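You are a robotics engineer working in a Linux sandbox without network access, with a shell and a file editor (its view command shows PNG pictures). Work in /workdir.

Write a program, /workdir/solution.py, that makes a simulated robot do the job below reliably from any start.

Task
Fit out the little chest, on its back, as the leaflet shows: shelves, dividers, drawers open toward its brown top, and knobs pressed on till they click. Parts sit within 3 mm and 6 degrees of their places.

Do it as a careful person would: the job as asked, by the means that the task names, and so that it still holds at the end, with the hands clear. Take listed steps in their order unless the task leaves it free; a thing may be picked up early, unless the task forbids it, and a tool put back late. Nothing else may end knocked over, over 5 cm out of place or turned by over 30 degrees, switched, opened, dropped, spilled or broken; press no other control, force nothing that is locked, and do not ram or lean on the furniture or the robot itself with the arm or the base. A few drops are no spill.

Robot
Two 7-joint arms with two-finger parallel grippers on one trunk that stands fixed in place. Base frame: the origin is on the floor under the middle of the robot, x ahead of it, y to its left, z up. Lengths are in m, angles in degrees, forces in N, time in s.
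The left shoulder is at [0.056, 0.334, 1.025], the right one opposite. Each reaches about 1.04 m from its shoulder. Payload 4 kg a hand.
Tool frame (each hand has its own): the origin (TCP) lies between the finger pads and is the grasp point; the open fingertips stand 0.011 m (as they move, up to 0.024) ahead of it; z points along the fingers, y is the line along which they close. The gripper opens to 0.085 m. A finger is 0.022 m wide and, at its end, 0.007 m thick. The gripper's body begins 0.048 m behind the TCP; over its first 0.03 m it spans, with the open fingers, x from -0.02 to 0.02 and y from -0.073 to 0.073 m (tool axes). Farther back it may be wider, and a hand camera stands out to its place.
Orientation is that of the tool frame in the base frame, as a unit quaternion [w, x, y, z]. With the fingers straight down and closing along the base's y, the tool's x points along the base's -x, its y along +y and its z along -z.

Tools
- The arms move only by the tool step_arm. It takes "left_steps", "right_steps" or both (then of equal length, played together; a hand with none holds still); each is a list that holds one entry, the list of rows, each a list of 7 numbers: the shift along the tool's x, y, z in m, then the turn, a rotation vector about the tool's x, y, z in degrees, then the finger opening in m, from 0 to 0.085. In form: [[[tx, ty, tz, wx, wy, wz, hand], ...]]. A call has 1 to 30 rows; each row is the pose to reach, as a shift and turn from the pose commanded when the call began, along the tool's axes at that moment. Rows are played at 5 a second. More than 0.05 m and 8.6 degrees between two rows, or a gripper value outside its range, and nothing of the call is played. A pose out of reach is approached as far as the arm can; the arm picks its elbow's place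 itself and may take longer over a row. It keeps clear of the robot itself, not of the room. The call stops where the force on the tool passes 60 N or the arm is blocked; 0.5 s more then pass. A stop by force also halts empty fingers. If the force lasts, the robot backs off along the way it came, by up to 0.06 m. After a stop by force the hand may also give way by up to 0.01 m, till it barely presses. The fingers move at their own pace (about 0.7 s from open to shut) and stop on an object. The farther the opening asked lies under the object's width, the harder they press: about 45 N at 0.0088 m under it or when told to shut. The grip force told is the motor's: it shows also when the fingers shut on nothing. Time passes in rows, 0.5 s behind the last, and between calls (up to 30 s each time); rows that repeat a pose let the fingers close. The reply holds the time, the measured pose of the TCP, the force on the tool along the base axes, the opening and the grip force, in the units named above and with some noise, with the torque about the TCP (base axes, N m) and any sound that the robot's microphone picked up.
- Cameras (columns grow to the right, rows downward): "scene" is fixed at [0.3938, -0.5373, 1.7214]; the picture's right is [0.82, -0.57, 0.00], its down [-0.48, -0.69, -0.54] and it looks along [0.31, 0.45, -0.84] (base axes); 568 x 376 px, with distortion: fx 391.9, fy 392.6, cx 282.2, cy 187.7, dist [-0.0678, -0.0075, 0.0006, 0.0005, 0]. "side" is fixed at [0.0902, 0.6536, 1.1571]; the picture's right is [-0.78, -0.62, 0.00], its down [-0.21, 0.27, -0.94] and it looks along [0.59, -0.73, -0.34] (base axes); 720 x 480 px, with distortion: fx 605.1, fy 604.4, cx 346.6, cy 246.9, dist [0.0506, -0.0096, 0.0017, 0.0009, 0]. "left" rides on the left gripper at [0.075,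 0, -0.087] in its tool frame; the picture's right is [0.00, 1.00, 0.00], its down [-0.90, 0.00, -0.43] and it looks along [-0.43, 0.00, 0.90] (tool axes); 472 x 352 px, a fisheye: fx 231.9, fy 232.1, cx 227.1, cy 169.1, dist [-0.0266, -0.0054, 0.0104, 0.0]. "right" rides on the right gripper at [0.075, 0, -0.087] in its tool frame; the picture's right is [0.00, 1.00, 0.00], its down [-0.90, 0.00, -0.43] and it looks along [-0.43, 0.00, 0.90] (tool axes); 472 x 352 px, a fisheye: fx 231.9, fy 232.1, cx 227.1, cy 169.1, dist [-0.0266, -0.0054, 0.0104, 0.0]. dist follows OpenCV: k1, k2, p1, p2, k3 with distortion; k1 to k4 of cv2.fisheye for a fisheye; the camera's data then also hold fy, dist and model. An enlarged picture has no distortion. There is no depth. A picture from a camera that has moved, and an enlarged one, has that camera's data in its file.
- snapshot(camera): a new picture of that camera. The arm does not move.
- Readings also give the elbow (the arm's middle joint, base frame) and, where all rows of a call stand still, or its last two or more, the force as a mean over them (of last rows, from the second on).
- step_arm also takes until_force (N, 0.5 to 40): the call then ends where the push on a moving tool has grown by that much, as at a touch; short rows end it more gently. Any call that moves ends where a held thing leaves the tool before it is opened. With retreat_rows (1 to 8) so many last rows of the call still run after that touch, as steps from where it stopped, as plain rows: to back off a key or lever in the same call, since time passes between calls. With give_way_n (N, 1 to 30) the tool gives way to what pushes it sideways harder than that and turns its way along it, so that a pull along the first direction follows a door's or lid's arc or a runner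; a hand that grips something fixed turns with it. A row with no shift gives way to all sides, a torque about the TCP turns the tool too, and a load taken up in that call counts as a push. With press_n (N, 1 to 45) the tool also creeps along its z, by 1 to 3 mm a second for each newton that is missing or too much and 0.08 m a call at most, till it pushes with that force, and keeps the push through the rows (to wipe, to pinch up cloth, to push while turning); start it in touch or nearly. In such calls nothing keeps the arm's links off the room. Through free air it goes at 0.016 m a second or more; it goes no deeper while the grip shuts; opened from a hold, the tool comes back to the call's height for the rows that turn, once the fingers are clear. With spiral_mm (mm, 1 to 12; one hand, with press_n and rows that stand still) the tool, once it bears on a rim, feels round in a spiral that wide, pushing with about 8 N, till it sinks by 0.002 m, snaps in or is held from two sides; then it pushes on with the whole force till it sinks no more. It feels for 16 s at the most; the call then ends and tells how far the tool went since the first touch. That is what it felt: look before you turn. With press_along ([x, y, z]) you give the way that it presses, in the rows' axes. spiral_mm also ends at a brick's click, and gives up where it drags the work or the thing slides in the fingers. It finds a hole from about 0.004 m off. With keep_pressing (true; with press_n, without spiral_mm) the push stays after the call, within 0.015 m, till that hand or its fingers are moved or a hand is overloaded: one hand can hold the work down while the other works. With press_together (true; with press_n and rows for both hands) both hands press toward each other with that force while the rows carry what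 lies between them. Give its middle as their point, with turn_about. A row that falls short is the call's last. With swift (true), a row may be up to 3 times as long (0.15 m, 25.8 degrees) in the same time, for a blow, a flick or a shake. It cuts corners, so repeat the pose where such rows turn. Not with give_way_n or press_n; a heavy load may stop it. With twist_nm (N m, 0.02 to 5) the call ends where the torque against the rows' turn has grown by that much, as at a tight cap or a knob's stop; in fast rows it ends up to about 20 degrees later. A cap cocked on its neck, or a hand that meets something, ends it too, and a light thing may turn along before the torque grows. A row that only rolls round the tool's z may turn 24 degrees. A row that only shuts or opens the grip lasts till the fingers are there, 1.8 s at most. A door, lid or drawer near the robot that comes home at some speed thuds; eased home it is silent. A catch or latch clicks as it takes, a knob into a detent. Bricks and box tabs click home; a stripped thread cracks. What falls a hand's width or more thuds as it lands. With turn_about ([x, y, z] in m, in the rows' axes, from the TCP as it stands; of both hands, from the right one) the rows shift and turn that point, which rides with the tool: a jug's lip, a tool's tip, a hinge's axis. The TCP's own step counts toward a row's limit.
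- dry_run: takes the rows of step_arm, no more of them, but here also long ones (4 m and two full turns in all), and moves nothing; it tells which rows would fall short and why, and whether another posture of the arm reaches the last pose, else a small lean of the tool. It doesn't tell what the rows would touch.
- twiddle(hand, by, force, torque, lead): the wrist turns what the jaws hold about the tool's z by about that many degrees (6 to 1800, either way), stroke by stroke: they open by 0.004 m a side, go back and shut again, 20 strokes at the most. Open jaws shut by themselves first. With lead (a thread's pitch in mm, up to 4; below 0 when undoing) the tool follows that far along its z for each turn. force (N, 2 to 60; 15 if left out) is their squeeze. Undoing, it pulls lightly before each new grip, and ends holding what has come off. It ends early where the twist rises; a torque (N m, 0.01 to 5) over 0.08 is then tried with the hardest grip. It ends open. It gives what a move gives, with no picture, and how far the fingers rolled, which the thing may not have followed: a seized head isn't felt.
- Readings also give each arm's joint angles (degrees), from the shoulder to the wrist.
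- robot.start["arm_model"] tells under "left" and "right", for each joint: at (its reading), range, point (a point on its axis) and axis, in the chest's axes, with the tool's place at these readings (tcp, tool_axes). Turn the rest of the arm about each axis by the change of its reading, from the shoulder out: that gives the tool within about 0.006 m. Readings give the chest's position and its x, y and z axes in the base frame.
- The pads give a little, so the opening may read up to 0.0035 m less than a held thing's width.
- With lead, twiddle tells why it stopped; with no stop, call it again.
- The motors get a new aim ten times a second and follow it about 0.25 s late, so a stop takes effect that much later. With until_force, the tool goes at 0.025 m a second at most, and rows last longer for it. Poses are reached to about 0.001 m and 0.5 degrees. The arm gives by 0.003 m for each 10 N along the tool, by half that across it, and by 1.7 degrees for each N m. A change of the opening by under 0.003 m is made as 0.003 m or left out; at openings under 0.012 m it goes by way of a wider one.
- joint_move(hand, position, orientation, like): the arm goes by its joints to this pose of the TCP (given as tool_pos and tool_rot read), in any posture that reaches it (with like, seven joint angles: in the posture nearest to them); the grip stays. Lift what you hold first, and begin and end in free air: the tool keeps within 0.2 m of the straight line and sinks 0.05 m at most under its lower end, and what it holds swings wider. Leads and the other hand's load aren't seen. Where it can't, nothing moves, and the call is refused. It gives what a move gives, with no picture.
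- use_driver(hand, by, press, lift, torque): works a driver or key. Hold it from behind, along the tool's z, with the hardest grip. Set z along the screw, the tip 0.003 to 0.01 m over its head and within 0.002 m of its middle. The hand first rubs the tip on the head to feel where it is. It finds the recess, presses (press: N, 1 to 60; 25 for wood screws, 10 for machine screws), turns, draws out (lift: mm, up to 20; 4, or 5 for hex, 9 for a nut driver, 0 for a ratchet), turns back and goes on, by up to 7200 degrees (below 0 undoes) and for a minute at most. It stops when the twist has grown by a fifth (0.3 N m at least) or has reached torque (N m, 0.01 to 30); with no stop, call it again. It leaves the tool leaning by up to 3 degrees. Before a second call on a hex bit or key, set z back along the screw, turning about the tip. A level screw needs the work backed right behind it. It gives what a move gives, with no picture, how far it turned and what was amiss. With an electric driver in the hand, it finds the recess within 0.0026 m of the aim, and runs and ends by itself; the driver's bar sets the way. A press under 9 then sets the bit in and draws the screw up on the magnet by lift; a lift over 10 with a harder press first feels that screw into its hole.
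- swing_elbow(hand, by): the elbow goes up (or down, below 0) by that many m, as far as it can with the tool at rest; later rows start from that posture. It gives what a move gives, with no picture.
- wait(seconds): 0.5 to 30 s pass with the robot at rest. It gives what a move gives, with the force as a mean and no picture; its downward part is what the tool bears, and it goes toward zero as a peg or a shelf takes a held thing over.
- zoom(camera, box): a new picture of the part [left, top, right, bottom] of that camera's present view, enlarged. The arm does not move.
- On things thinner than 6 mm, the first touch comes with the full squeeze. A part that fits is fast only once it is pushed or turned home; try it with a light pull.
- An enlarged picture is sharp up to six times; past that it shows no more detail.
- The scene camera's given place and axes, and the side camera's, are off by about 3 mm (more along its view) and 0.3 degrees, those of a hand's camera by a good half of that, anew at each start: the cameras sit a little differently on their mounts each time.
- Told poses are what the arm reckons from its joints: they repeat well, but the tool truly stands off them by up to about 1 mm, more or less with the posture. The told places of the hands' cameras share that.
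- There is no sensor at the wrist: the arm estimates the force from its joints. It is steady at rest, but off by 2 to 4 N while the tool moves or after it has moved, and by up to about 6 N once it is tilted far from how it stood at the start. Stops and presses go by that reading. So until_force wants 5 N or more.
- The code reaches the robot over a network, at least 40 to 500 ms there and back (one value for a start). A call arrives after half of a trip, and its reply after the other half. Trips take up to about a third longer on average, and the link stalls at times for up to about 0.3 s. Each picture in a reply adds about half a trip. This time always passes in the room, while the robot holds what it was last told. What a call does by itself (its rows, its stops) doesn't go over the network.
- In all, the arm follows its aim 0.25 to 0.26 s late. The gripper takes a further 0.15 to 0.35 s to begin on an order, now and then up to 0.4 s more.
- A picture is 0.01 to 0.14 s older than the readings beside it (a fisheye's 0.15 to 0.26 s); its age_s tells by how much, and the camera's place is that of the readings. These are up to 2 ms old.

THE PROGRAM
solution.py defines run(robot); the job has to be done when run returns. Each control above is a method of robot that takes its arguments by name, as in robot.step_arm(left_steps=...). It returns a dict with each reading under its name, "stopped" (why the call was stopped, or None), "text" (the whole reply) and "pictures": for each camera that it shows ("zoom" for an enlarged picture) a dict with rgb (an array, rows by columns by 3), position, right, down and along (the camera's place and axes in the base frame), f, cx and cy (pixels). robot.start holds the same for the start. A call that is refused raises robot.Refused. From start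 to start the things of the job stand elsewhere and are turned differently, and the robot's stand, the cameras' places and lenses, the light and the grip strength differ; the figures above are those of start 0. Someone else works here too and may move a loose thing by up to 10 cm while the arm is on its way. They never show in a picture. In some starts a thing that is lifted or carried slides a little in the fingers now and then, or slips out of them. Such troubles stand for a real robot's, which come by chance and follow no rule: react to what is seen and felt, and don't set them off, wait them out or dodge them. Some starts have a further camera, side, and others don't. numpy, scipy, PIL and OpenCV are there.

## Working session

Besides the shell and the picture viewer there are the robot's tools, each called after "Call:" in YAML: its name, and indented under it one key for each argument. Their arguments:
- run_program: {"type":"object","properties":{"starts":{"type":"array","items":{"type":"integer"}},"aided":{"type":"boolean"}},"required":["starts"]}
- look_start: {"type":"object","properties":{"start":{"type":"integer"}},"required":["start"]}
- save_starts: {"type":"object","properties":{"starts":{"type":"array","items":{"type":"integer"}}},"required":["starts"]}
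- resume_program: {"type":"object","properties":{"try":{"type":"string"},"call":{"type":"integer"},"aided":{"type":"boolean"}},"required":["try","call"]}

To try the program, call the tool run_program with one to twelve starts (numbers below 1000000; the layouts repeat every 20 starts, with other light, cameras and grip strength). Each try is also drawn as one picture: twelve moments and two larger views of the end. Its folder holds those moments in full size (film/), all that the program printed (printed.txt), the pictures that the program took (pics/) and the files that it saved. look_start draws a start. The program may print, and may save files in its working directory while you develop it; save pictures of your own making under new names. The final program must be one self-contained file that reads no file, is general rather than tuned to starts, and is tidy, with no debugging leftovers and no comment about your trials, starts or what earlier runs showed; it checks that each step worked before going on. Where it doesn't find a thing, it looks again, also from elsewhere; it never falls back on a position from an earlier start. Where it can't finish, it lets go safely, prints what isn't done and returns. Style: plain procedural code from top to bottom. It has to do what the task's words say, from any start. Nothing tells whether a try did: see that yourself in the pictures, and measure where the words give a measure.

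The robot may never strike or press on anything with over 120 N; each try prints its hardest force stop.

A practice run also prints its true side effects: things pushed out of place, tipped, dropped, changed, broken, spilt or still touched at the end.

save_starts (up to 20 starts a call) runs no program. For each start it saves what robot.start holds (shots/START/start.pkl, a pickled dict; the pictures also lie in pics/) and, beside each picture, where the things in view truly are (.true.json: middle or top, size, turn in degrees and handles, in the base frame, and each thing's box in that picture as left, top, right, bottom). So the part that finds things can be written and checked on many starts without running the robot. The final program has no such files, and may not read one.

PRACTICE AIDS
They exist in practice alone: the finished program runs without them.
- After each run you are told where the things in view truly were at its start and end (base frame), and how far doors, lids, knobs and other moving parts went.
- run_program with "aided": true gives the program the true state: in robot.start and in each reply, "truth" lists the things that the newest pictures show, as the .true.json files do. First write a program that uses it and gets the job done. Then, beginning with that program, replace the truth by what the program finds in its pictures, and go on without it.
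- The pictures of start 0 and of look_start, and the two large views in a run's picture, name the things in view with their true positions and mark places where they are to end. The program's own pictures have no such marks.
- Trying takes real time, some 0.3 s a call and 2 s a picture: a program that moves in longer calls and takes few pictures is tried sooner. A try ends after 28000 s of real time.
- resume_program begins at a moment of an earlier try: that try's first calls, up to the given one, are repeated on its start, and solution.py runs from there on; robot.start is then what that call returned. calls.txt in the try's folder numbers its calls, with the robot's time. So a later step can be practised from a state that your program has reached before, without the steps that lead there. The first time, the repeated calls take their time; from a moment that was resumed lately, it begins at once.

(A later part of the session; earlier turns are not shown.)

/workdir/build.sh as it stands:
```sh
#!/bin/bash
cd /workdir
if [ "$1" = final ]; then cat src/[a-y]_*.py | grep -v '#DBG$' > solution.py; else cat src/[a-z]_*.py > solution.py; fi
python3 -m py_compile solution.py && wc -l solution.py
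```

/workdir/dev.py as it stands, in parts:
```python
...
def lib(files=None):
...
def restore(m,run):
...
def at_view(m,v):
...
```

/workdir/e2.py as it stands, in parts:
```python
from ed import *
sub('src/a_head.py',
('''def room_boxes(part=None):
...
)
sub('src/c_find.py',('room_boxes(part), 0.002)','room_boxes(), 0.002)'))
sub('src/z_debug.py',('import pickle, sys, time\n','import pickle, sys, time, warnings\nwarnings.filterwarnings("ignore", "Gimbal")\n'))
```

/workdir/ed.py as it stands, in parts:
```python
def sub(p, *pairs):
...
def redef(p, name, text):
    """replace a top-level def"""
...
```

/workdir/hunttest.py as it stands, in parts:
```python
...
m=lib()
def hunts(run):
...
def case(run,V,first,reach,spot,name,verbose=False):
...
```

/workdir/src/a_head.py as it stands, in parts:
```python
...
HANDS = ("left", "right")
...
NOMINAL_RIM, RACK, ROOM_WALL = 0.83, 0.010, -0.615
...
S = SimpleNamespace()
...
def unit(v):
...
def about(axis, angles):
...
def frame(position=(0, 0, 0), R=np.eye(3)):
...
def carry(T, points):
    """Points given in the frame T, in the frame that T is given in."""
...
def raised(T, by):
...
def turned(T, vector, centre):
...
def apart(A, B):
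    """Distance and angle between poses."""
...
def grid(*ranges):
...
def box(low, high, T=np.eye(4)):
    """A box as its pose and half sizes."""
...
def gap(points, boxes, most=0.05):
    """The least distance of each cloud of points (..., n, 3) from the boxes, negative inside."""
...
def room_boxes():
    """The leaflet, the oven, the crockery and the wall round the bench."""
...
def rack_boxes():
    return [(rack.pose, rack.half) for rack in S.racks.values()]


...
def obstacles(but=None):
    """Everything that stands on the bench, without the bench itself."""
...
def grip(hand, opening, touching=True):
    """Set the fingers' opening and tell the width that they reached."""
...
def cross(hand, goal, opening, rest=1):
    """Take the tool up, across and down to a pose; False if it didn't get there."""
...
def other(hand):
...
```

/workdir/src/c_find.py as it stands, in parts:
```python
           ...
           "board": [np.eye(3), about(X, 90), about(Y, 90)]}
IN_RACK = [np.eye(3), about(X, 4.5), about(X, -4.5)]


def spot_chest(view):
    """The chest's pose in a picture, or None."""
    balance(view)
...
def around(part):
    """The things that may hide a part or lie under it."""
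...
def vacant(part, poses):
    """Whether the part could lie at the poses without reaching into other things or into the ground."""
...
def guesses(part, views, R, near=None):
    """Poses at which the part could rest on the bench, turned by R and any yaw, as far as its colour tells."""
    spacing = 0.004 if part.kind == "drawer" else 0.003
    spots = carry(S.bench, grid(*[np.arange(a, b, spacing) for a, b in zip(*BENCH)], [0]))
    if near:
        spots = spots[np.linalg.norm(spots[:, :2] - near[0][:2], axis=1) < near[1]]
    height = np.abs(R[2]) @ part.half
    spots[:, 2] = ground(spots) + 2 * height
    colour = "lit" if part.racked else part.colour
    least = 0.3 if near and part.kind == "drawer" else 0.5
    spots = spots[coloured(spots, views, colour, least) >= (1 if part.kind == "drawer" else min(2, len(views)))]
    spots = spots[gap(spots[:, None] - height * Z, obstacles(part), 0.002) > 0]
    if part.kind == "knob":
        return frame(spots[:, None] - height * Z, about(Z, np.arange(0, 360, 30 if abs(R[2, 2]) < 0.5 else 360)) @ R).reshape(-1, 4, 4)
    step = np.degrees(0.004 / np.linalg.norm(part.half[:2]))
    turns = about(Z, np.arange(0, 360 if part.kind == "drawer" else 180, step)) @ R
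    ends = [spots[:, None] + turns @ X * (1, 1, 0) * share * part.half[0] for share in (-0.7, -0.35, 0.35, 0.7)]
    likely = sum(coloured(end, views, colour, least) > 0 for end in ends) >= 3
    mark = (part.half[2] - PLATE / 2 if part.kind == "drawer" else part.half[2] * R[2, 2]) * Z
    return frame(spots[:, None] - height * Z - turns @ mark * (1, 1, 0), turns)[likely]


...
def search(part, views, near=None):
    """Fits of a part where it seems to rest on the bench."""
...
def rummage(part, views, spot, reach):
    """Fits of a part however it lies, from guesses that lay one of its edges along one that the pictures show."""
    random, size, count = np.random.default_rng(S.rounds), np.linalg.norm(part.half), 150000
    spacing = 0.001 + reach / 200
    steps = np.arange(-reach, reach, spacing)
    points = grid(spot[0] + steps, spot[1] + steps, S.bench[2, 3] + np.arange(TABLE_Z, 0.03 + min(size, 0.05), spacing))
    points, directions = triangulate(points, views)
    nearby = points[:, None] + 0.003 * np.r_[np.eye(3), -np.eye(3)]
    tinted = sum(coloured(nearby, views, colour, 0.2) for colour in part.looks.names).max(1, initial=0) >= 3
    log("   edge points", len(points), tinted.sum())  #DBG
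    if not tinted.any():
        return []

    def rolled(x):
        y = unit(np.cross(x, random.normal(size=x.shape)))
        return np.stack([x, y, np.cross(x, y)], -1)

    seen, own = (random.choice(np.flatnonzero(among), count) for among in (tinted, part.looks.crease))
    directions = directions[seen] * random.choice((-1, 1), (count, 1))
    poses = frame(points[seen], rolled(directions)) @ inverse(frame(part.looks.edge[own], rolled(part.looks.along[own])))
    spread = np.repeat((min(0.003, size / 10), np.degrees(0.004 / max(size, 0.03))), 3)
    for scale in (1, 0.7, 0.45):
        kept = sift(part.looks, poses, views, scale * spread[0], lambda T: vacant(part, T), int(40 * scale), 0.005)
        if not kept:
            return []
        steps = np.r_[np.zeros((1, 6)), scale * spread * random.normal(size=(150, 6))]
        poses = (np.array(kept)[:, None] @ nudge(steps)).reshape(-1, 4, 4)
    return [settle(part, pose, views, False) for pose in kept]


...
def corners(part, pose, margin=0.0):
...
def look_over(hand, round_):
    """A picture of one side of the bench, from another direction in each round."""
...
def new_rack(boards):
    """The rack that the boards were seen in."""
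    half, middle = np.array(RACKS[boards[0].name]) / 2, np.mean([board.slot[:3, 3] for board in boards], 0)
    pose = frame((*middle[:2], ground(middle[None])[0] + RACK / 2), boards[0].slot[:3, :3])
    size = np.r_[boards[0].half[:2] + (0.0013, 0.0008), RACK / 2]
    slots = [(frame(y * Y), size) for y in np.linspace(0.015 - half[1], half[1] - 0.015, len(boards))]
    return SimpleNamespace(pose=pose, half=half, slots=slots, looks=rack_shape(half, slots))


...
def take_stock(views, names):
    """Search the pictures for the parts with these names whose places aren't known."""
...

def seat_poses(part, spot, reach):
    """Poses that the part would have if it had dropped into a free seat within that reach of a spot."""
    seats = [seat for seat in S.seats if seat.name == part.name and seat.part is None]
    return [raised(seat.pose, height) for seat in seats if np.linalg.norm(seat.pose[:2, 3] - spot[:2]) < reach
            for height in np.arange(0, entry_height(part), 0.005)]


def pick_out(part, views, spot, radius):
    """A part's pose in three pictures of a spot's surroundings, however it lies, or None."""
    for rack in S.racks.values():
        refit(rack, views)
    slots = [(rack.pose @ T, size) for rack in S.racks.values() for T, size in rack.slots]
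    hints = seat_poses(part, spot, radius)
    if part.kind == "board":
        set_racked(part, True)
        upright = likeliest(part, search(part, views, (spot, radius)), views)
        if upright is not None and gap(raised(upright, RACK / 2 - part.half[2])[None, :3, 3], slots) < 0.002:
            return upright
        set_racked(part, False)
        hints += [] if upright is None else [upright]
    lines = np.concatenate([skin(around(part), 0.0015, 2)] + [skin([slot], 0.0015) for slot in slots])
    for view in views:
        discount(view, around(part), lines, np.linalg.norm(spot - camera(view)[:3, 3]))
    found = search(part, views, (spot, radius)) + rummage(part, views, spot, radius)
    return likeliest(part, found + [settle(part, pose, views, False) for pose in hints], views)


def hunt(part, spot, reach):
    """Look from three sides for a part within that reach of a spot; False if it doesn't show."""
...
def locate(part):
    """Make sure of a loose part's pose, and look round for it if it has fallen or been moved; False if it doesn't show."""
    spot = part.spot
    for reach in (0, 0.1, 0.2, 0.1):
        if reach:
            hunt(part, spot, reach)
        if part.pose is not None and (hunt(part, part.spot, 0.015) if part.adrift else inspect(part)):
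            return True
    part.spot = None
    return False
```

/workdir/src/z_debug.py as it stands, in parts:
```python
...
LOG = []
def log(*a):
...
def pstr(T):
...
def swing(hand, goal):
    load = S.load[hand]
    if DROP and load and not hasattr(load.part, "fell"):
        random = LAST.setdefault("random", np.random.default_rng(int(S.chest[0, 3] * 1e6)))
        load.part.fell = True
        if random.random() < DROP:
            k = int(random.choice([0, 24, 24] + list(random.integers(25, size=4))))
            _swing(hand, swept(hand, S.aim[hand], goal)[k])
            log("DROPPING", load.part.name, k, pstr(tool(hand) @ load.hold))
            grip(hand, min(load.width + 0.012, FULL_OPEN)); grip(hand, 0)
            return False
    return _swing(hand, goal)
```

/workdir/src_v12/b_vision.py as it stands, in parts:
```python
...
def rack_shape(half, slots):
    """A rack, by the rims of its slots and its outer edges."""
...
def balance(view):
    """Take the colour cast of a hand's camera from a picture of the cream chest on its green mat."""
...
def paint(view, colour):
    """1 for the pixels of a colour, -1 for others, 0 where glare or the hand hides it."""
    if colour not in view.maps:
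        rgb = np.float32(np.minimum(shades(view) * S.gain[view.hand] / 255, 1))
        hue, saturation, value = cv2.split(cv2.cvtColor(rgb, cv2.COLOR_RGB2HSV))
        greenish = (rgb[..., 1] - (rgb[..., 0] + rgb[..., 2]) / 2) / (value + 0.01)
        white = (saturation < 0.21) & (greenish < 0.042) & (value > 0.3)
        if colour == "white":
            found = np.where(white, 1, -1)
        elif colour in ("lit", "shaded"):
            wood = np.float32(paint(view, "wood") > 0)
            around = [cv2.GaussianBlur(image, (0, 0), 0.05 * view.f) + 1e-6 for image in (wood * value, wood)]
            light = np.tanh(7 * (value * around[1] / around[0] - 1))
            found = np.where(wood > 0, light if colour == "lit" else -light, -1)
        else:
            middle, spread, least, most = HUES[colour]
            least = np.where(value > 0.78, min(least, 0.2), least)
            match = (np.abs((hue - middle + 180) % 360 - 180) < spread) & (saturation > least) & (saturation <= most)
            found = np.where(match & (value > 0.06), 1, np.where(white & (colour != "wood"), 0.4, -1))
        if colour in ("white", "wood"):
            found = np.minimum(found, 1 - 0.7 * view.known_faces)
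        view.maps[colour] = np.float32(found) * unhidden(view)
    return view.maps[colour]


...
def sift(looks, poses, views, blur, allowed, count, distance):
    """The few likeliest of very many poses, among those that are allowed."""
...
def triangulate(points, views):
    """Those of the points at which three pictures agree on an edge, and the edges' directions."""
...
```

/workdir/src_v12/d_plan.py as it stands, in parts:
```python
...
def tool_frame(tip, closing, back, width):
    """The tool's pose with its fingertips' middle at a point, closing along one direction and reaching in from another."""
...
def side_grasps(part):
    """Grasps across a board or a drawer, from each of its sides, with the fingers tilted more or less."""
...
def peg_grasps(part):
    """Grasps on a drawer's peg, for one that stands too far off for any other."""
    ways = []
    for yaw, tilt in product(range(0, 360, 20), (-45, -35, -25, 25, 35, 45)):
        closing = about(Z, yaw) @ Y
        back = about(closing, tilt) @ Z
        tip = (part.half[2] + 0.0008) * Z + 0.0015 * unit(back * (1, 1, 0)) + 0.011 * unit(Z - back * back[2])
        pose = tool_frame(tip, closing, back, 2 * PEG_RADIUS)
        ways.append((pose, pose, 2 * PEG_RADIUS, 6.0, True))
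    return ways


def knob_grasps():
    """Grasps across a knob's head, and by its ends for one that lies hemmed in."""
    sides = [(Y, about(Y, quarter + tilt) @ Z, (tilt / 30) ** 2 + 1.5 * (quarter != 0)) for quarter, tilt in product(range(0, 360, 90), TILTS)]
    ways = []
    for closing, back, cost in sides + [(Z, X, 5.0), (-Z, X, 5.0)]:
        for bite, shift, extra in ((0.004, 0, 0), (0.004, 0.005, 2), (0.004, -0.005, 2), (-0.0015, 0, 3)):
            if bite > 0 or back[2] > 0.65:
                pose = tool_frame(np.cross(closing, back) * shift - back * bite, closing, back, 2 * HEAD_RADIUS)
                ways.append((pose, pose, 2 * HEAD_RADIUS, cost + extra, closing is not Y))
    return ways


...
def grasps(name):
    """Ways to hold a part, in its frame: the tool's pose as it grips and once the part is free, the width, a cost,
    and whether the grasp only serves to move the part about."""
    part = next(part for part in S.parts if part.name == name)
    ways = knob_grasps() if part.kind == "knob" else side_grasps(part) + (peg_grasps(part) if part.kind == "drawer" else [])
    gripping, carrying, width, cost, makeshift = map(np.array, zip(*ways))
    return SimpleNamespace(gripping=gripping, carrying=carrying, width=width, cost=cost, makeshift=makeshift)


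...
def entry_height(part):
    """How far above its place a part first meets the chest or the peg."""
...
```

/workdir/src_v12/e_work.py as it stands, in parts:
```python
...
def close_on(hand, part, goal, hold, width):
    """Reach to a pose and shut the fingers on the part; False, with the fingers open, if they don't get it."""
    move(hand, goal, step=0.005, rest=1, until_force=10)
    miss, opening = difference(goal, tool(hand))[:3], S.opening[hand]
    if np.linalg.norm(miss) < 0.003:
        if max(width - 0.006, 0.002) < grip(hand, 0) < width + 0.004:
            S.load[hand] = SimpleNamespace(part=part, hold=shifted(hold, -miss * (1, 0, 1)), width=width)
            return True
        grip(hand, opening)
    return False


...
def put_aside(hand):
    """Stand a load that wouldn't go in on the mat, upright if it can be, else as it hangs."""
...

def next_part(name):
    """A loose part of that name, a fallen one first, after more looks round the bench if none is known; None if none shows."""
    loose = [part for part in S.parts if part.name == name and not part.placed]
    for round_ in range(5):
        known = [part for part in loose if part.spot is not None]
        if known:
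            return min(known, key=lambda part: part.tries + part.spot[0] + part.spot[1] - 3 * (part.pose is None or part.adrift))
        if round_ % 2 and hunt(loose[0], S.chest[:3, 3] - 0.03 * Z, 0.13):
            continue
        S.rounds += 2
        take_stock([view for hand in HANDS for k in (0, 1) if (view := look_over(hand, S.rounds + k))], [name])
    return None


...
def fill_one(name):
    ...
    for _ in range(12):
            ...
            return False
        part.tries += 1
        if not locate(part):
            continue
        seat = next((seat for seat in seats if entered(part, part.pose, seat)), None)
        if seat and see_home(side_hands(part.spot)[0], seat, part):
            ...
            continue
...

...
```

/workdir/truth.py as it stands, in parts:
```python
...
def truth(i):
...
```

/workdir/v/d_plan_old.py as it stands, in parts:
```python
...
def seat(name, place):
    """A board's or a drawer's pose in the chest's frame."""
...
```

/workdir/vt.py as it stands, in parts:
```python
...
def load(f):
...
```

View /workdir/v/a.png

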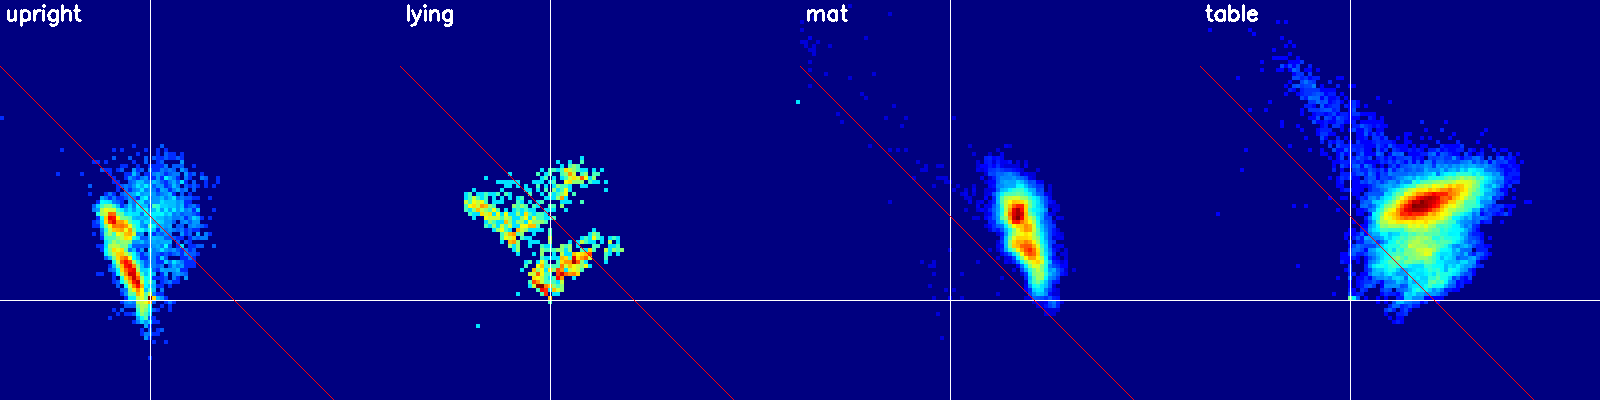

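```bash
cd /workdir && cat truth.py ed.py hunttest.py; nproc
```

```text
import json,glob,sys,pickle
def truth(i):
    seen={}
    for f in sorted(glob.glob(f'/workdir/shots/{i}/pics/*.true.json')):
        for t in json.load(open(f))['things']:
            seen[(t['name'],tuple(t['centre']))]=t
    return list(seen.values())
if __name__=='__main__':
    for i in range(20):
        d=pickle.load(open(f'shots/{i}/start.pkl','rb'))
        T=truth(i)
        print('==',i,list(d['pictures']),d['left_tool_pos'],d['right_tool_pos'],d['chest position'])
        s=''
        for t in sorted(T,key=lambda t:t['name']):
            n=t['name'].replace(' little drawer','').replace('chest ','').replace('drawer ','')
            s+=f"{n[:4]}({t['centre'][0]:.3f},{t['centre'][1]:.3f},{t['centre'][2]:.3f},{t['yaw']:.0f}) " if n!='knob' else f"k({t['centre'][0]:.2f},{t['centre'][1]:.2f},{t['centre'][2]:.3f}) "
        print(s)
def sub(p, *pairs):
    p='/workdir/src/'+p if '/' not in p else p
    s=open(p).read()
    for a,b in pairs:
        assert s.count(a)==1,(p,a,s.count(a))
        s=s.replace(a,b)
    open(p,'w').write(s)
def redef(p, name, text):
    """replace a top-level def"""
    import re
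    p='/workdir/src/'+p; s=open(p).read()
    i=s.index('\ndef %s('%name)+1
    m=re.search(r'\n\n\n(?=\S)',s[i:]); j=i+m.start()+1 if m else len(s)
    text=text.strip('\n')
    s=s[:i]+(text+'\n'+s[j:] if text else s[j+2:])
    open(p,'w').write(s)
from dev import *
import os,re
m=lib()
def hunts(run):
    L=open(f'runs/{run}/log.txt').read().split('\n'); last=None
    for l in L:
        x=re.search(r'\. view (\d+)',l)
        if x: last=int(x.group(1))
        x=re.search(r'\] hunt ([\d.]+) (\[.*?\]) \w+ (?:v\d+ )?(\w+)',l)
        if x: yield last-2,float(x.group(1)),np.array(eval(x.group(2))),x.group(3)
def case(run,V,first,reach,spot,name,verbose=False):
    S=m.S; m.LOG[:]=[sys.stdout if verbose else open(os.devnull,'w')]
    at_view(m,V[first]); 
    C=[p for p in S.parts if p.name==name and not p.placed]
    part=min(C,key=lambda p: 0 if p.pose is None else np.linalg.norm(p.pose[:3,3]-spot)); m.set_racked(part,False); part.pose=None
    views=[m.aligned(v,m.loose_boxes()) for v in V[first:first+3]]
    m.CAND.clear(); t=time.process_time()
    pose=m.pick_out(part,views,spot,reach+np.linalg.norm(part.half))
    best=sorted(m.CAND,key=lambda c:-c[2])
    other=[c for c in best if pose is None or m.apart(c[1],pose)[0]>.008]
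    own=[c for c in best if pose is not None and np.allclose(c[1],pose)]
    print(run[-5:],first,name,reach,m.pstr(pose),own and '%.2f/%.2f'%own[0][2:],'next',other and '%.2f/%.2f'%other[0][2:],'n_near',len(best)-len(other),'%.0fs'%(time.process_time()-t),flush=True)
    show_pose=pose if pose is not None else best[0][1] if best else None
    ims=[]
    for v in views:
        im=draw(m,v,[(part.looks,show_pose)] if show_pose is not None else [],1.3,m.around(part)); cv2.putText(im,f'{run[-3:]} {v.n} {name} {"" if pose is not None else "NONE"}',(5,20),0,.6,(0,0,255),2); ims.append(im)
        v.maps={}; v.known_edges*=0; v.known_faces=v.known_faces*0
    return ims
if __name__=='__main__':
    ims=[]
    for a in sys.argv[1:]:
        run,*sel=a.split(':'); V=restore(m,run); H=list(hunts(run))
        if sel: H=[h for h in H if h[0] in map(int,sel[0].split(','))]
        for h in H: ims+=case(run,V,*h,verbose=bool(os.environ.get('VB')))[int(os.environ.get('A',0)):int(os.environ.get('B',3))]
    mont(ims,'v/a.png',3)
2
```

```bash
cd /workdir && cat > e1.py <<'EOF'
from ed import *
sub('b_vision.py',
("""        greenish = (rgb[..., 1] - (rgb[..., 0] + rgb[..., 2]) / 2) / (value + 0.01)
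        white = (saturation < 0.21) & (greenish < 0.042) & (value > 0.3)
        if colour == "white":
            found = np.where(white, 1, -1)
""","""        greenish = rgb @ (-0.8, 1, -0.2) / (value + 0.01)
        white = np.where((saturation < 0.21) & (value > 0.3), np.clip((0.048 - greenish) / 0.015, -1, 1), -1)
        if colour == "white":
            found = white
"""),
("np.where(white & (colour != \"wood\"), 0.4, -1)","np.where((white > 0.5) & (colour != \"wood\"), 0.4, -1)"))
sub('c_find.py',
("spots = spots[gap(spots[:, None] - height * Z, obstacles(part), 0.002) > 0]",
 "spots = spots[gap(spots[:, None] - np.outer((1, 1.7), height * Z), around(part) + room_boxes(), 0.002) > 0]"),
("""def pick_out(""",'''def cocked_poses(part, slot):
    """Poses in which a board could stick in a slot of its rack, turned in its own plane."""
    size = np.linalg.norm(part.half)
    angles = np.arange(0, 180, np.degrees(0.003 / size))
    shift, height, angle = grid(np.arange(-size, size, 0.003), (-0.005, -0.001, 0.003), angles).T
    R = about(Y, angle)
    poses = frame(np.c_[shift, 0 * shift, height + np.abs(R[:, 2]) @ part.half], R)
    return np.concatenate([slot @ frame(R=lean) @ poses for lean in IN_RACK])


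def pick_out('''),
("""    found = search(part, views, (spot, radius)) + rummage(part, views, spot, radius)
""","""    for slot, size in slots:
        if part.kind == "board" and abs(size[0] - part.half[0]) < 0.005 and apart(slot, frame(spot))[0] < radius:
            hints += sift(part.looks, cocked_poses(part, slot), views, 0.002, lambda T: vacant(part, T), 3, 0.005)
    found = search(part, views, (spot, radius)) + rummage(part, views, spot, radius)
"""),
('''    part.spot = None
    return False
''','''    part.spot = None
    return False


def first_located(parts):
    """The first of the parts whose pose can be made sure of, a fallen one before the others; None if there is none."""
    known = [part for part in parts if part.spot is not None]
    known.sort(key=lambda part: part.tries + part.spot[0] + part.spot[1] - 3 * (part.pose is None or part.adrift))
    return next(filter(locate, known), None)


def next_part(name):
    """A loose part of that name; if none is known, one found in wide looks or patch by patch. None if none shows."""
    loose, views = [part for part in S.parts if part.name == name and not part.placed], []
    part = first_located(loose)
    for patch in carry(S.bench, np.c_[PATCHES, np.full(len(PATCHES), -0.035)]):
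        if part is None and len(views) < 10:
            S.rounds += 2
            views += [view for hand in HANDS for k in (0, 1) if (view := look_over(hand, S.rounds + k))]
            take_stock(views, [name])
            part = first_located(loose)
        if part is None and hunt(loose[0], patch, 0.13):
            part = first_located(loose)
    return part
'''),
("""IN_RACK = [np.eye(3), about(X, 4.5), about(X, -4.5)]
""","""IN_RACK = [np.eye(3), about(X, 4.5), about(X, -4.5)]

# The middles of the patches that cover the bench, from the chest.
PATCHES = [(0, 0)] + [(x, y) for y in (0.18, -0.2, 0.37, -0.42) for x in (-0.07, 0.13)] + [(0.26, -0.25), (0.13, 0)]
"""))
redef('e_work.py','next_part','')
sub('e_work.py',
("""        part.tries += 1
        if not locate(part):
            continue
""","""        part.tries += 1
"""),
("""    if np.linalg.norm(miss) < 0.003:
        if max(width - 0.006, 0.002) < grip(hand, 0) < width + 0.004:""",
"""    if np.linalg.norm(miss) < 0.0045:
        if 0.75 * width - 0.0025 < grip(hand, 0) < width + 0.004:"""))
sub('d_plan.py',
("tip = (part.half[2] + 0.0008) * Z + 0.0015 * unit(back * (1, 1, 0))","tip = (part.half[2] - 0.0012) * Z + 0.0005 * unit(back * (1, 1, 0))"),
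('''"""Grasps on a drawer's peg, for one that stands too far off for any other."""''','''"""Grasps on a drawer's peg, with the fingertips resting on its front, for one that stands far off."""'''),
('''def knob_grasps(''','''def skew_grasps(part):
    """Grasps across a drawer with one finger lower than the other, for one that lies far off."""
    ways = []
    for closing, side, roll, tilt, end in product((Y, -Y, Z, -Z), (-1, 1), (-25, -15, 15, 25), (-16, 0, 16), (-1, 1)):
        out, angle = side * np.cross(X, closing), np.radians(abs(roll))
        across, deep = np.abs([closing, out]) @ part.half
        bite = 0.009 + across * np.tan(angle)
        width = 2 * across * np.cos(angle) + (2 * bite - 0.009) * np.sin(angle)
        anchor = out * (deep - bite) + end * max(0.4 * part.half[0], 0.016) * X
        pose = turned(tool_frame(anchor, closing, about(closing, tilt) @ out, width), roll * X, anchor)
        ways.append((pose, pose, round(width, 3), 9 + (roll / 15) ** 2, True))
    return ways


def knob_grasps('''),
("""    ways = knob_grasps() if part.kind == "knob" else side_grasps(part) + (peg_grasps(part) if part.kind == "drawer" else [])
""","""    ways = knob_grasps() if part.kind == "knob" else side_grasps(part)
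    if part.kind == "drawer":
        ways += peg_grasps(part) + skew_grasps(part)
"""))
EOF
python3 e1.py && ./build.sh && (python3 hunttest.py 013_start64:46,49,53 & python3 nonetest.py 013_start74 012_start62; wait) 2>&1 | cut -c1-220
```

```text
2168 solution.py
013_start74 purple [ 852.7 -113.9  781.4] [89.7 -0.1 99.8] False
    right w70 slack7 tilt 25,25 STAGE [540.6 -99.9 789.9] [ 90.  -0. -60.] 4.3s
    right w60 slack7 tilt 65,25 STAGE [ 540.6 -259.9  848.5] [-60. -90.   0.] 4.0s
    right w42 slack7 tilt 65,25 seat [581.6 100.1 811.3] [ -0.   0. -90.] 0.3s
012_start62 purple [ 609.3 -392.7  786.8] [ 97.1   1.4 -12.3] True
    right w60 slack7 tilt 27,65 STAGE [ 520.3 -130.   848.4] [ 30. -90.   0.] 2.9s
    left w42 slack7 tilt 65,25 seat [581.3  50.  811.1] [ -0.   0. -90.] 0.3s
art64 46 divider 0.1 None [] next 0.78/0.48 n_near 0 19s
art64 49 divider 0.2 [681.9 191.2 794.8] [  0.5  -2.5 178.2] 0.60/0.65 next 0.50/0.49 n_near 16 6s
art64 53 divider 0.1 None [] next 0.78/0.43 n_near 0 19s
```

```bash
cd /workdir && cat > t6.py <<'EOF'
from hunttest import *
run='013_start64'; V=restore(m,run); H=list(hunts(run))
for h in H:
    if h[0] in (46,49):
        case(run,V,*h)
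        part=[p for p in m.S.parts if p.name=='divider' and not p.placed and p.pose is None][0]
        for c in sorted(m.CAND,key=lambda c:-c[2])[:4]: print(m.pstr(c[1]),round(c[2],2),round(c[3],2),m.vacant(part,c[1]), m.corners(part,c[1])[:,2].min(), m.S.racks['divider'].pose[:3,3])
EOF
python3 t6.py
```

```text
art64 46 divider 0.1 None [] next 0.78/0.48 n_near 0 19s
[678.5 191.7 799.4] [   0.6   65.3 -179.2] 0.78 0.48 False 0.7686039884818139 [0.69009815 0.19121308 0.77588565]
[678.5 191.7 799.4] [   0.8   65.4 -179. ] 0.78 0.48 False 0.7686249830321802 [0.69009815 0.19121308 0.77588565]
[678.5 191.4 796.3] [   1.9   -8.5 -174.8] 0.48 0.68 False 0.7654259463198696 [0.69009815 0.19121308 0.77588565]
[678.7 191.4 796.3] [   2.    -8.2 -174.9] 0.48 0.68 False 0.7655428080888977 [0.69009815 0.19121308 0.77588565]
art64 49 divider 0.2 [681.9 191.2 794.8] [  0.5  -2.5 178.2] 0.60/0.65 next 0.50/0.49 n_near 16 6s
[681.9 191.2 794.8] [  0.5  -2.5 178.2] 0.6 0.65 True 0.7658622074284696 [0.69021332 0.19131089 0.77545611]
[677.3 191.3 794.6] [-0.7  2.  -1.6] 0.6 0.59 True 0.765838864078768 [0.69021332 0.19131089 0.77545611]
[677.4 191.3 794.6] [-0.6  1.7 -1.7] 0.6 0.59 True 0.7659359654918999 [0.69021332 0.19131089 0.77545611]
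[681.9 191.2 794.7] [-0.5  2.4 -1.9] 0.59 0.66 True 0.7658199549148923 [0.69021332 0.19131089 0.77545611]
```

```bash
cd /workdir && cat > e1.py <<'EOF'
from ed import *
sub('a_head.py',("    return [(rack.pose, rack.half) for rack in S.racks.values()]","    return [(rack.pose @ T, half) for rack in S.racks.values() for T, half in rack.bars]"))
sub('c_find.py',
("""    slots = [(frame(y * Y), size) for y in np.linspace(0.015 - half[1], half[1] - 0.015, len(boards))]
    return SimpleNamespace(pose=pose, half=half, slots=slots, looks=rack_shape(half, slots))
""","""    rows = np.linspace(0.015 - half[1], half[1] - 0.015, len(boards))
    slots = [(frame(y * Y), size) for y in rows]
    bars = [box((-half[0], start, -half[2]), (half[0], end, half[2]))
            for start, end in zip(np.r_[-half[1], rows + size[1]], np.r_[rows - size[1], half[1]])]
    return SimpleNamespace(pose=pose, slots=slots, bars=bars, looks=rack_shape(half, slots))
"""),
("""        if upright is not None and gap(raised(upright, RACK / 2 - part.half[2])[None, :3, 3], slots) < 0.002:
""","""        if upright is not None and any(np.linalg.norm(upright[:2, 3] - slot[:2, 3]) < 0.004 for slot, _ in slots):
"""))
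EOF
python3 e1.py && grep -n "rack.half\|\.half" src/*.py | grep -i "rack\.half"; ./build.sh && (python3 hunttest.py 013_start64:46,49,53 & python3 hunttest.py 013_start60 013_start63:15,18 013_start74 | grep "shelf\|divider"; wait) 2>&1 | cut -c1-220
```

```text
2171 solution.py
art64 46 divider 0.1 [678.4 191.7 799.4] [   0.8   65.1 -179.1] 0.79/0.51 next 0.41/0.40 n_near 21 19s
art64 49 divider 0.2 [678.3 191.8 799.5] [   0.2   66.1 -179.4] 0.78/0.33 next 0.58/0.24 n_near 20 21s
art64 53 divider 0.1 [678.6 191.8 799.2] [ -0.5  65.4 179.6] 0.79/0.47 next 0.52/0.71 n_near 19 20s
art60 13 shelf 0.1 [742.7 172.7 825.4] [-1.3 22.7 87.5] 0.86/0.52 next 0.73/0.45 n_near 16 22s
art60 16 shelf 0.015 [742.8 172.5 825.2] [-1.2 22.9 87.4] 0.87/0.68 next 0.72/0.61 n_near 17 20s
art74 45 divider 0.1 [809.6 -69.6 791.2] [ -90.9  -59.5 -179.8] 0.50/0.53 next 0.52/0.16 n_near 9 11s
art74 48 divider 0.015 None [] next [] n_near 0 5s
art74 51 divider 0.2 [812.2 -65.9 802.1] [  48.7  -67.9 -135.8] 0.51/0.48 next 0.57/0.31 n_near 8 19s
art74 54 divider 0.1 [811.5 -73.  793.2] [  68.1  -65.7 -153.1] 0.54/0.45 next 0.51/0.37 n_near 7 11s
art74 57 divider 0.015 None [] next [] n_near 0 2s
art74 69 divider 0.1 [682.1  71.7 843.3] [  -2.5  -58.9 -177.9] 0.82/0.60 next 0.58/0.17 n_near 11 16s
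art74 72 divider 0.015 [682.   71.7 843. ] [ 2.6 59.2  2.3] 0.82/0.67 next 0.53/0.41 n_near 17 8s
```

```bash
cd /workdir && python3 hunttest.py 013_start74:45,48,54 >/dev/null; grep -v "   \. \|chest left\|chest right\|edge points\|rack" runs/013_start74/log.txt | awk -F'[][]' '{split($2,a," "); if (a[1]>=150 && a[1]<=280) print}' | cut -c1-200 | head -30
```

```text
[150  297.6 c131.1] take divider backing 0.81 moved (0.63 -0.86 0.99 | 0.09 -0.02 0.18) flat True
[156  307.2 c131.1] DROPPING divider 24 [679.3  72.4 888. ] [ 0.1  0.1 -0.2]
[158  309.8 c131.1] LOST divider [0.679 0.073 0.801]
[171  331.4 c144.1] hunt 0.100 [0.6793, 0.0726, 0.8007] True v45 divider [810.4 -70.6 788.4] [  87.5  -63.2 -177.2] [(0.42, 0.13), (0.4, 0.1), (0.4, 0.09), (0.6, 0.34), (0.57, 0.35), (0.59, 0.33)]
[182  364.6 c148.5] hunt 0.015 [0.8104, -0.0706, 0.7884] True v48 divider None []
[195  393.3 c163.5] hunt 0.200 [0.6793, 0.0726, 0.8007] True v51 divider None [(0.44, 0.15), (0.37, 0.09), (0.36, 0.08), (0.51, 0.37), (0.47, 0.42), (0.5, 0.38)]
[204  422.4 c176.2] hunt 0.100 [0.6793, 0.0726, 0.8007] True v54 divider [808.4 -74.4 790.9] [-87.9  63.1   2.3] [(0.42, 0.16), (0.41, 0.1), (0.39, 0.08), (0.55, 0.34), (0.52, 0.34), (0.51, 0.51)]
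[215  455.4 c178.3] hunt 0.015 [0.8084, -0.0744, 0.7909] True v57 divider None []
[230  487.6 c187.7] inspect divider [725.  136.6 817.8] [ 2.6 -3.2 89.6] [(0.38, 0.53), (0.54, 0.78), (0.66, 0.57), (0.67, 0.91), (0.63, 0.58), (0.69, 0.57)]
[230  487.6 c192.6] JOB divider right cost 0 w42 tilt 43,45 STAGE [ 740.6 -119.9  797.2] [0. 0. 0.]
[236  505.9 c193.0] take divider backing 0.77 moved (1.59 -8.64 2.92 | 6.51 0.26 0.63) flat False
[247  529.6 c194.0] inspect divider [731.9 185.2 790.4] [87.9 90.  -2.1] [(0.0, 0.39), (0.79, 0.28), (0.79, 0.27), (0.0, 0.49), (0.0, 0.51), (0.34, -0.12)]
[247  529.6 c205.2] JOB divider left cost 0 w6 tilt 55,35 STAGE [560.6 320.1 797.2] [ 0.  0. 30.]
[251  554.5 c205.7] take divider backing 0.19 moved (-0.26 4.37 0.51 | -8.93 -0.00 0.01) flat True
[255  561.6 c207.8] inspect divider None [(0.18, 0.19), (0.2, 0.24), (0.01, -0.14), (0.31, 0.36), (0.31, 0.33), (0.3, 0.37)]
[264  579.9 c219.5] hunt 0.100 [0.7319, 0.1852, 0.7904] True v69 divider [682.1  71.7 843.3] [ 2.5 58.9  2.1] [(0.24, 0.05), (0.38, 0.15), (0.4, 0.16), (0.4, 0.13), (0.35, 0.13), (0.36, 0.11)]
[275  609.9 c230.4] hunt 0.015 [0.6821, 0.0717, 0.8433] True v72 divider [682.   71.7 842.9] [ 2.7 59.   2.3] [(0.32, 0.23), (0.24, 0.16), (0.36, 0.21), (0.33, 0.2), (0.29, 0.11), (0.24, 0.07)]
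[275  609.9 c236.5] JOB divider left cost 0 w6 tilt 6,65 PASS [679.7  72.1 802.7] [0. 0. 0.]
```

View /workdir/v/a.png

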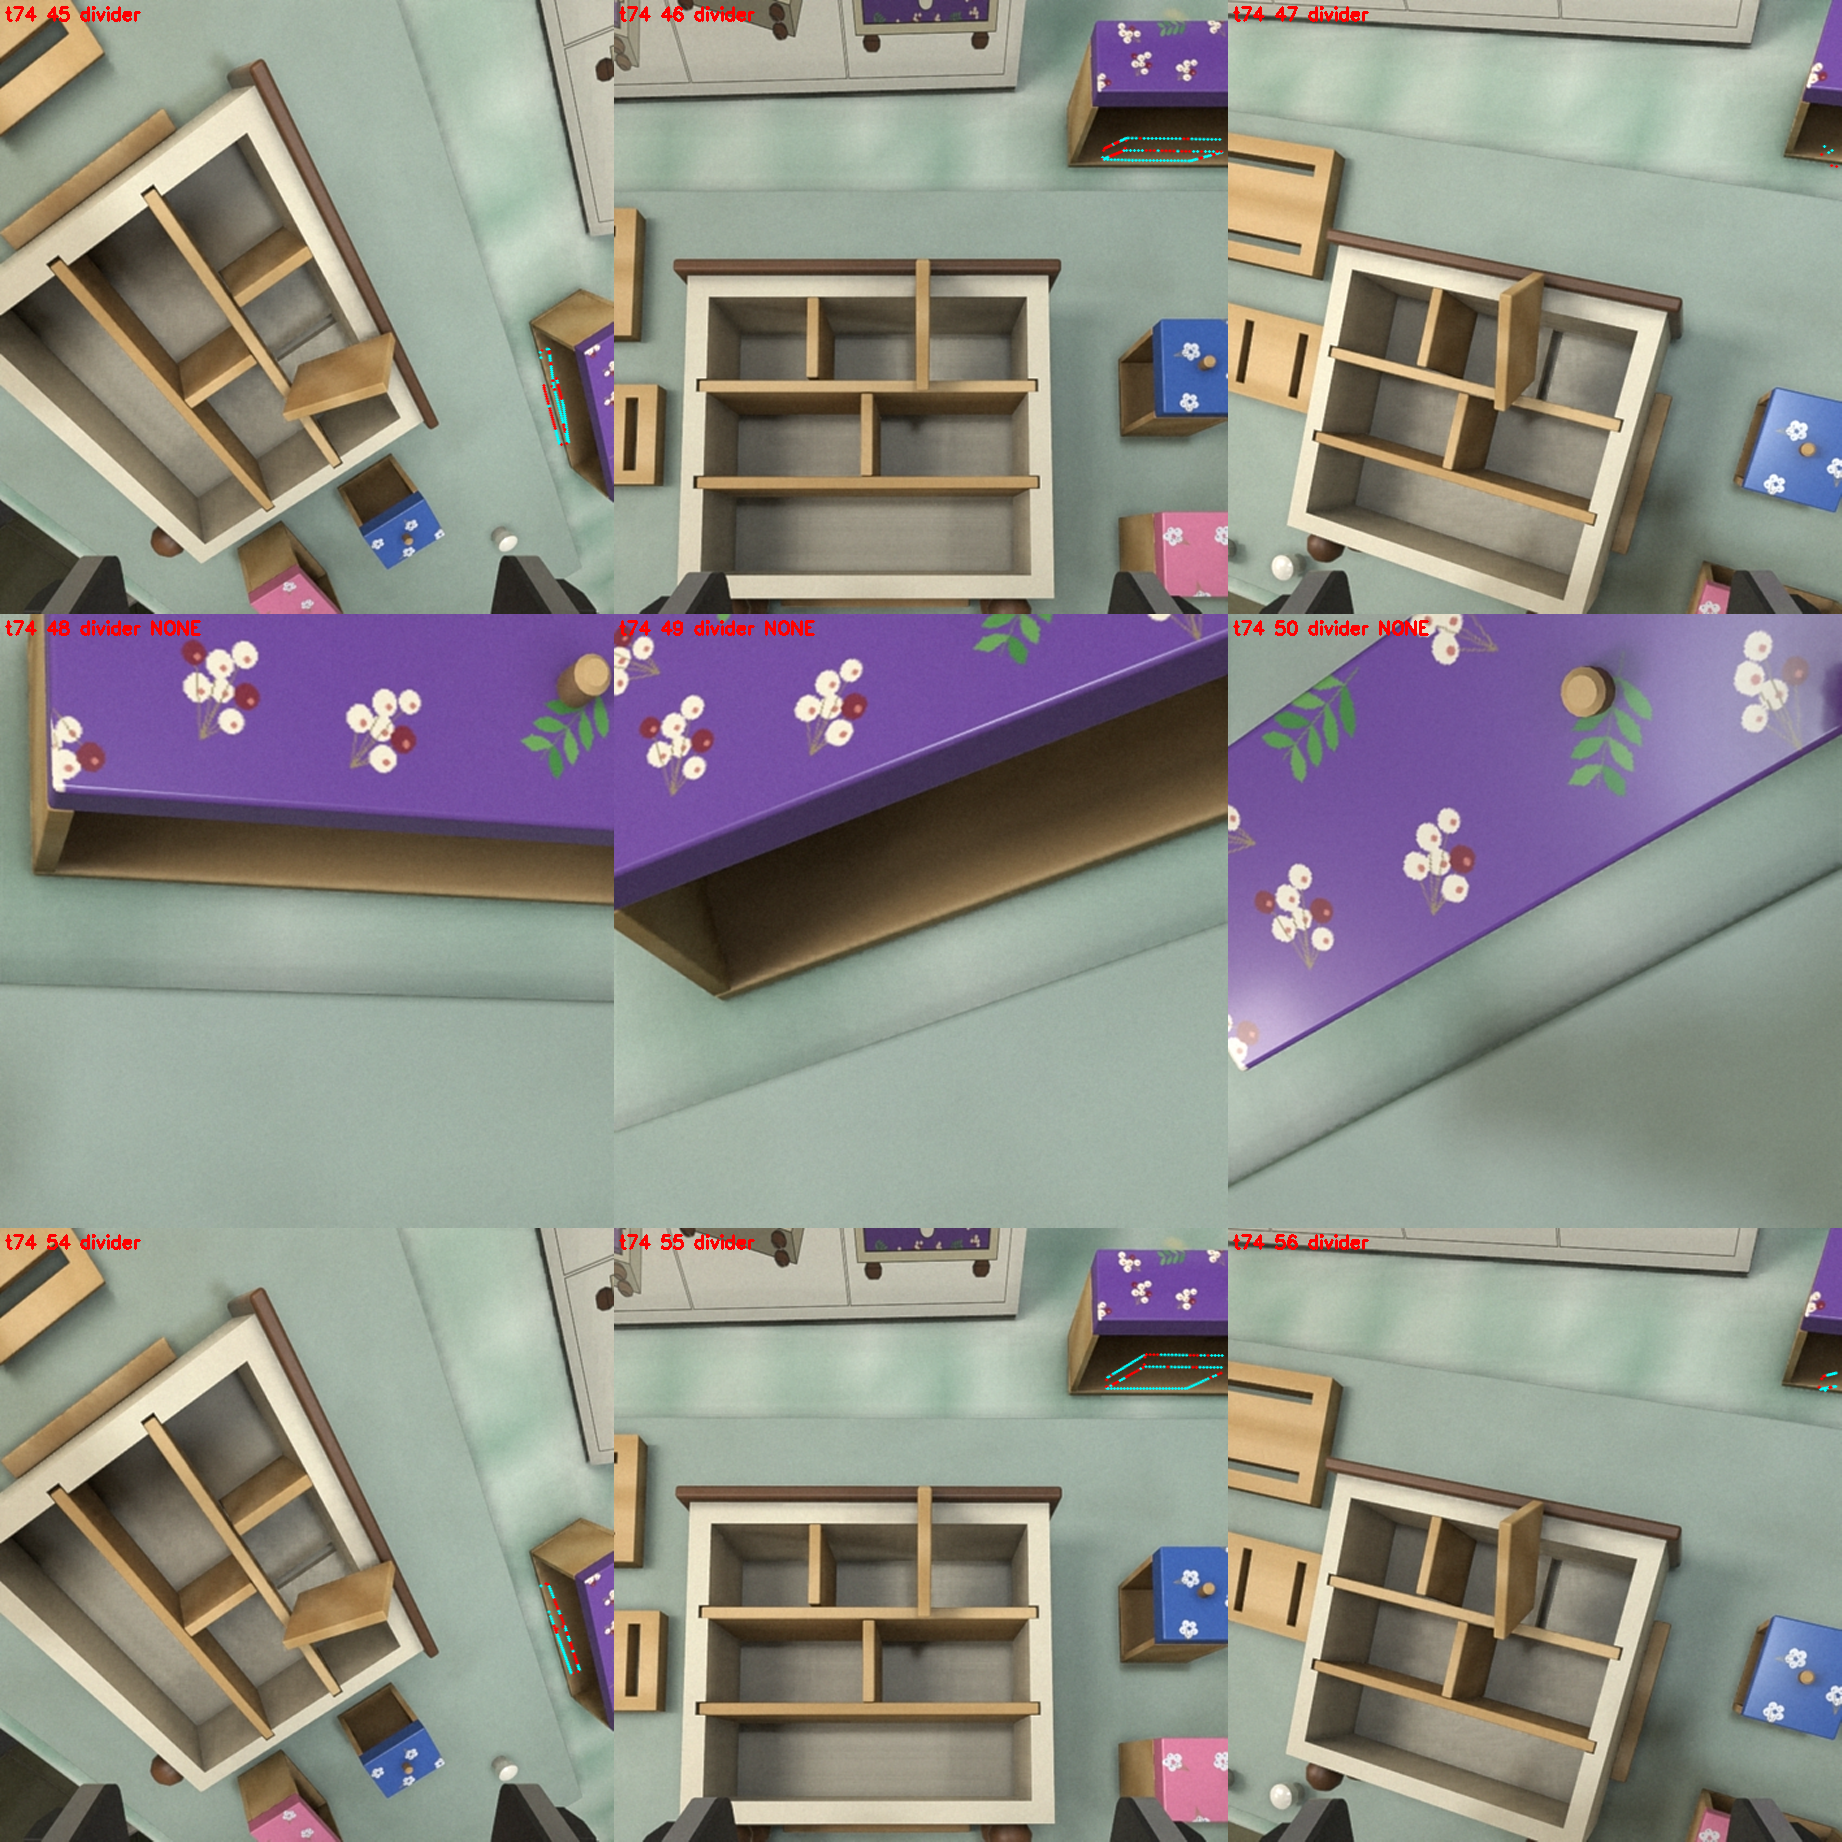

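```bash
cd /workdir && cat > e1.py <<'EOF'
from ed import *
redef('c_find.py','cocked_poses','''
def cocked_poses(part, mouth, depth):
    """Poses in which a board could stick in the mouth of a slot, down to that depth, turned in its own plane."""
    size = np.linalg.norm(part.half)
    angles = np.arange(0, 180, np.degrees(0.003 / size))
    shift, sunk, angle = grid(np.arange(-0.03, 0.031, 0.003), np.arange(0.001, depth, 0.004), angles).T
    R = about(Y, angle)
    poses = frame(np.c_[shift, 0 * shift, np.abs(R[:, 2]) @ part.half - sunk], R)
    return np.concatenate([mouth @ frame(R=lean) @ poses for lean in IN_RACK])
''')
redef('c_find.py','seat_poses','''
def lodged(part, views, spot, reach):
    """Poses that a part may have if it has dropped into a free seat or into a slot of its rack, within that reach of a spot."""
    seats = [seat.pose for seat in S.seats if seat.name == part.name and seat.part is None]
    seats = [seat for seat in seats if np.linalg.norm(seat[:2, 3] - spot[:2]) < reach]
    poses = [raised(seat, height) for seat in seats for height in np.arange(0, entry_height(part), 0.005)]
    mouths = [(raised(seat, -seat[2, 3] + S.chest[2, 3]), 0.025) for seat in seats if part.kind == "board"]
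    if part.name in S.racks:
        rack = S.racks[part.name]
        mouths += [(raised(rack.pose @ slot, RACK / 2), RACK) for slot, _ in rack.slots]
    for mouth, depth in mouths:
        if np.linalg.norm(mouth[:2, 3] - spot[:2]) < reach:
            poses += sift(part.looks, cocked_poses(part, mouth, depth), views, 0.002, lambda T: vacant(part, T), 2, 0.005)
    return poses
''')
sub('c_find.py',
("    hints = seat_poses(part, spot, radius)\n","    hints = []\n"),
("""    for slot, size in slots:
        if part.kind == "board" and abs(size[0] - part.half[0]) < 0.005 and apart(slot, frame(spot))[0] < radius:
            hints += sift(part.looks, cocked_poses(part, slot), views, 0.002, lambda T: vacant(part, T), 3, 0.005)
""","""    hints += lodged(part, views, spot, radius)
"""),
("""    points, directions = triangulate(points, views)
""","""    points, directions = triangulate(points[np.linalg.norm(points[:, :2] - spot[:2], axis=1) < reach], views)
"""))
EOF
python3 e1.py && ./build.sh && (python3 hunttest.py 013_start64:46 013_start74:45,51,54 & python3 hunttest.py 013_start63:15 013_start67  | grep "shelf\|divider"; wait) 2>&1 | cut -c1-220
```

```text
2177 solution.py
art64 46 divider 0.1 [678.4 191.7 799.4] [   0.8   65.1 -179.1] 0.79/0.51 next 0.59/0.33 n_near 20 20s
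art74 45 divider 0.1 [681.9  72.3 843.4] [ 179.8  -60.8 -179.9] 0.85/0.48 next 0.52/0.16 n_near 23 9s
art74 51 divider 0.2 [681.9  72.3 843.5] [-0.2 61.7 -0.4] 0.86/0.37 next 0.57/0.31 n_near 5 16s
art74 54 divider 0.1 [681.9  72.2 843.4] [  0.  -60.6 179.8] 0.84/0.48 next 0.51/0.10 n_near 22 9s
art67 21 shelf 0.1 [748.1 238.2 796.5] [-144.9    4.  -165.9] 0.91/0.88 next 0.74/0.70 n_near 21 21s
art67 24 shelf 0.015 [748.1 238.2 796.3] [-144.8    4.1 -165.8] 0.91/1.01 next 0.71/0.82 n_near 19 19s
```

```bash
cd /workdir && cat > stocktest.py <<'EOF'
from dev import *
import os,re
m=lib(); S=m.S
for run in sys.argv[1:]:
    run=run.split('/')[-1]; s=int(run.split('start')[1])%20
    V=restore(m,run); m.LOG[:]=[open(os.devnull,'w')]
    for i in (5,10): m.balance(V[i])
    at_view(m,V[11]); old=[p.pose for p in S.parts if p.name=='knob']
    for p in S.parts:
        if p.name=='knob': p.pose=None
    t=time.process_time()
    m.take_stock([V[i] for i in (0,2,4,7,9)],['knob'])
    T=np.array([t['centre'] for t in truth(s) if 'knob' in t['name']])
    def rep(P): return ''.join('-' if p is None else ('o' if p[2,2]>.9 else 'l') if np.linalg.norm(T[:,:2]-p[:2,3],axis=1).min()<.008 else '?' for p in P)
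    print(run,len(T),rep(old),rep([p.pose for p in S.parts if p.name=='knob']),'%.0fs'%(time.process_time()-t),flush=True)
EOF
(python3 stocktest.py runs/011_* runs/012_start6[0-5] > v/s1.txt 2>&1 & python3 stocktest.py runs/012_start6[6-9] runs/012_start7* runs/013_* > v/s2.txt 2>&1; wait); cat v/s1.txt v/s2.txt
```

```text
Still running in the background as job /tmp/bash_jobs.1000/696f771c75ea (pid 7377).
```

```bash
cd /workdir && cat v/s1.txt v/s2.txt
```

```text
011_start40 5 ooo?oo o?oooo 54s
011_start41 5 ?ooooo o?oooo 55s
011_start42 5 ooo?oo oo?ooo 58s
011_start43 5 ooooo? ooooo? 54s
011_start44 5 oooo?o ooooo? 55s
011_start47 5 ooo?oo oooo?o 54s
011_start50 5 ooo?oo oo?ooo 56s
011_start51 5 o?ooo- oo?oo- 58s
011_start52 5 ?ooooo o?oolo 57s
011_start54 5 oo?oo- oo?oo- 58s
011_start55 5 oo?ooo oo?ooo 56s
011_start57 5 oo?ooo ooo?oo 57s
012_start60 5 oo?oo- oo?ooo 56s
012_start61 5 o?oooo o?oooo 56s
012_start62 5 oo?ooo oo?ooo 57s
012_start65 5 oo?oo- oo?oo- 57s
012_start66 5 ooooo? ooooo? 56s
012_start68 5 ooooo? ooooo? 60s
012_start69 5 ooo?oo oo?ooo 56s
012_start73 5 ooooo? ooooo? 53s
012_start76 5 ?ooooo o?oooo 57s
012_start78 5 ?ooooo ?ooooo 54s
013_start60 5 oo?ooo oo?ooo 56s
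013_start63 5 oooo?o ooo?oo 56s
013_start64 5 oooo?o oooo?o 55s
013_start67 5 oooo?o oooo?o 56s
013_start70 5 oo?ooo oo?ooo 56s
013_start71 5 ?oooo- o?ooo- 54s
013_start74 5 oooo?- oooo?- 54s
013_start75 5 oo?ooo ooo?oo 57s
013_start77 5 ooo?oo oo?ooo 56s
013_start79 5 ?ooooo ?ooooo 58s
```

```bash
cd /workdir && cp src/z_debug.py z_debug_plain.py && cat >> src/z_debug.py <<'EOF'

DROP = 1
ONLY = "purple"
_fill_one = fill_one
def fill_one(name):
    return _fill_one(name) if name == ONLY else True
def straighten(seat): pass
def fit_in(hand, seat, goal):
    log("WOULD FIT"); seat.part = S.load[hand].part; put_aside(hand); return True
EOF
sed -i 's/k = int(random.choice(\[0, 24, 24\] + list(random.integers(25, size=4))))/k = int(random.choice([0, 2, 4, 6]))/' src/z_debug.py && ./build.sh
```

```text
2186 solution.py
```

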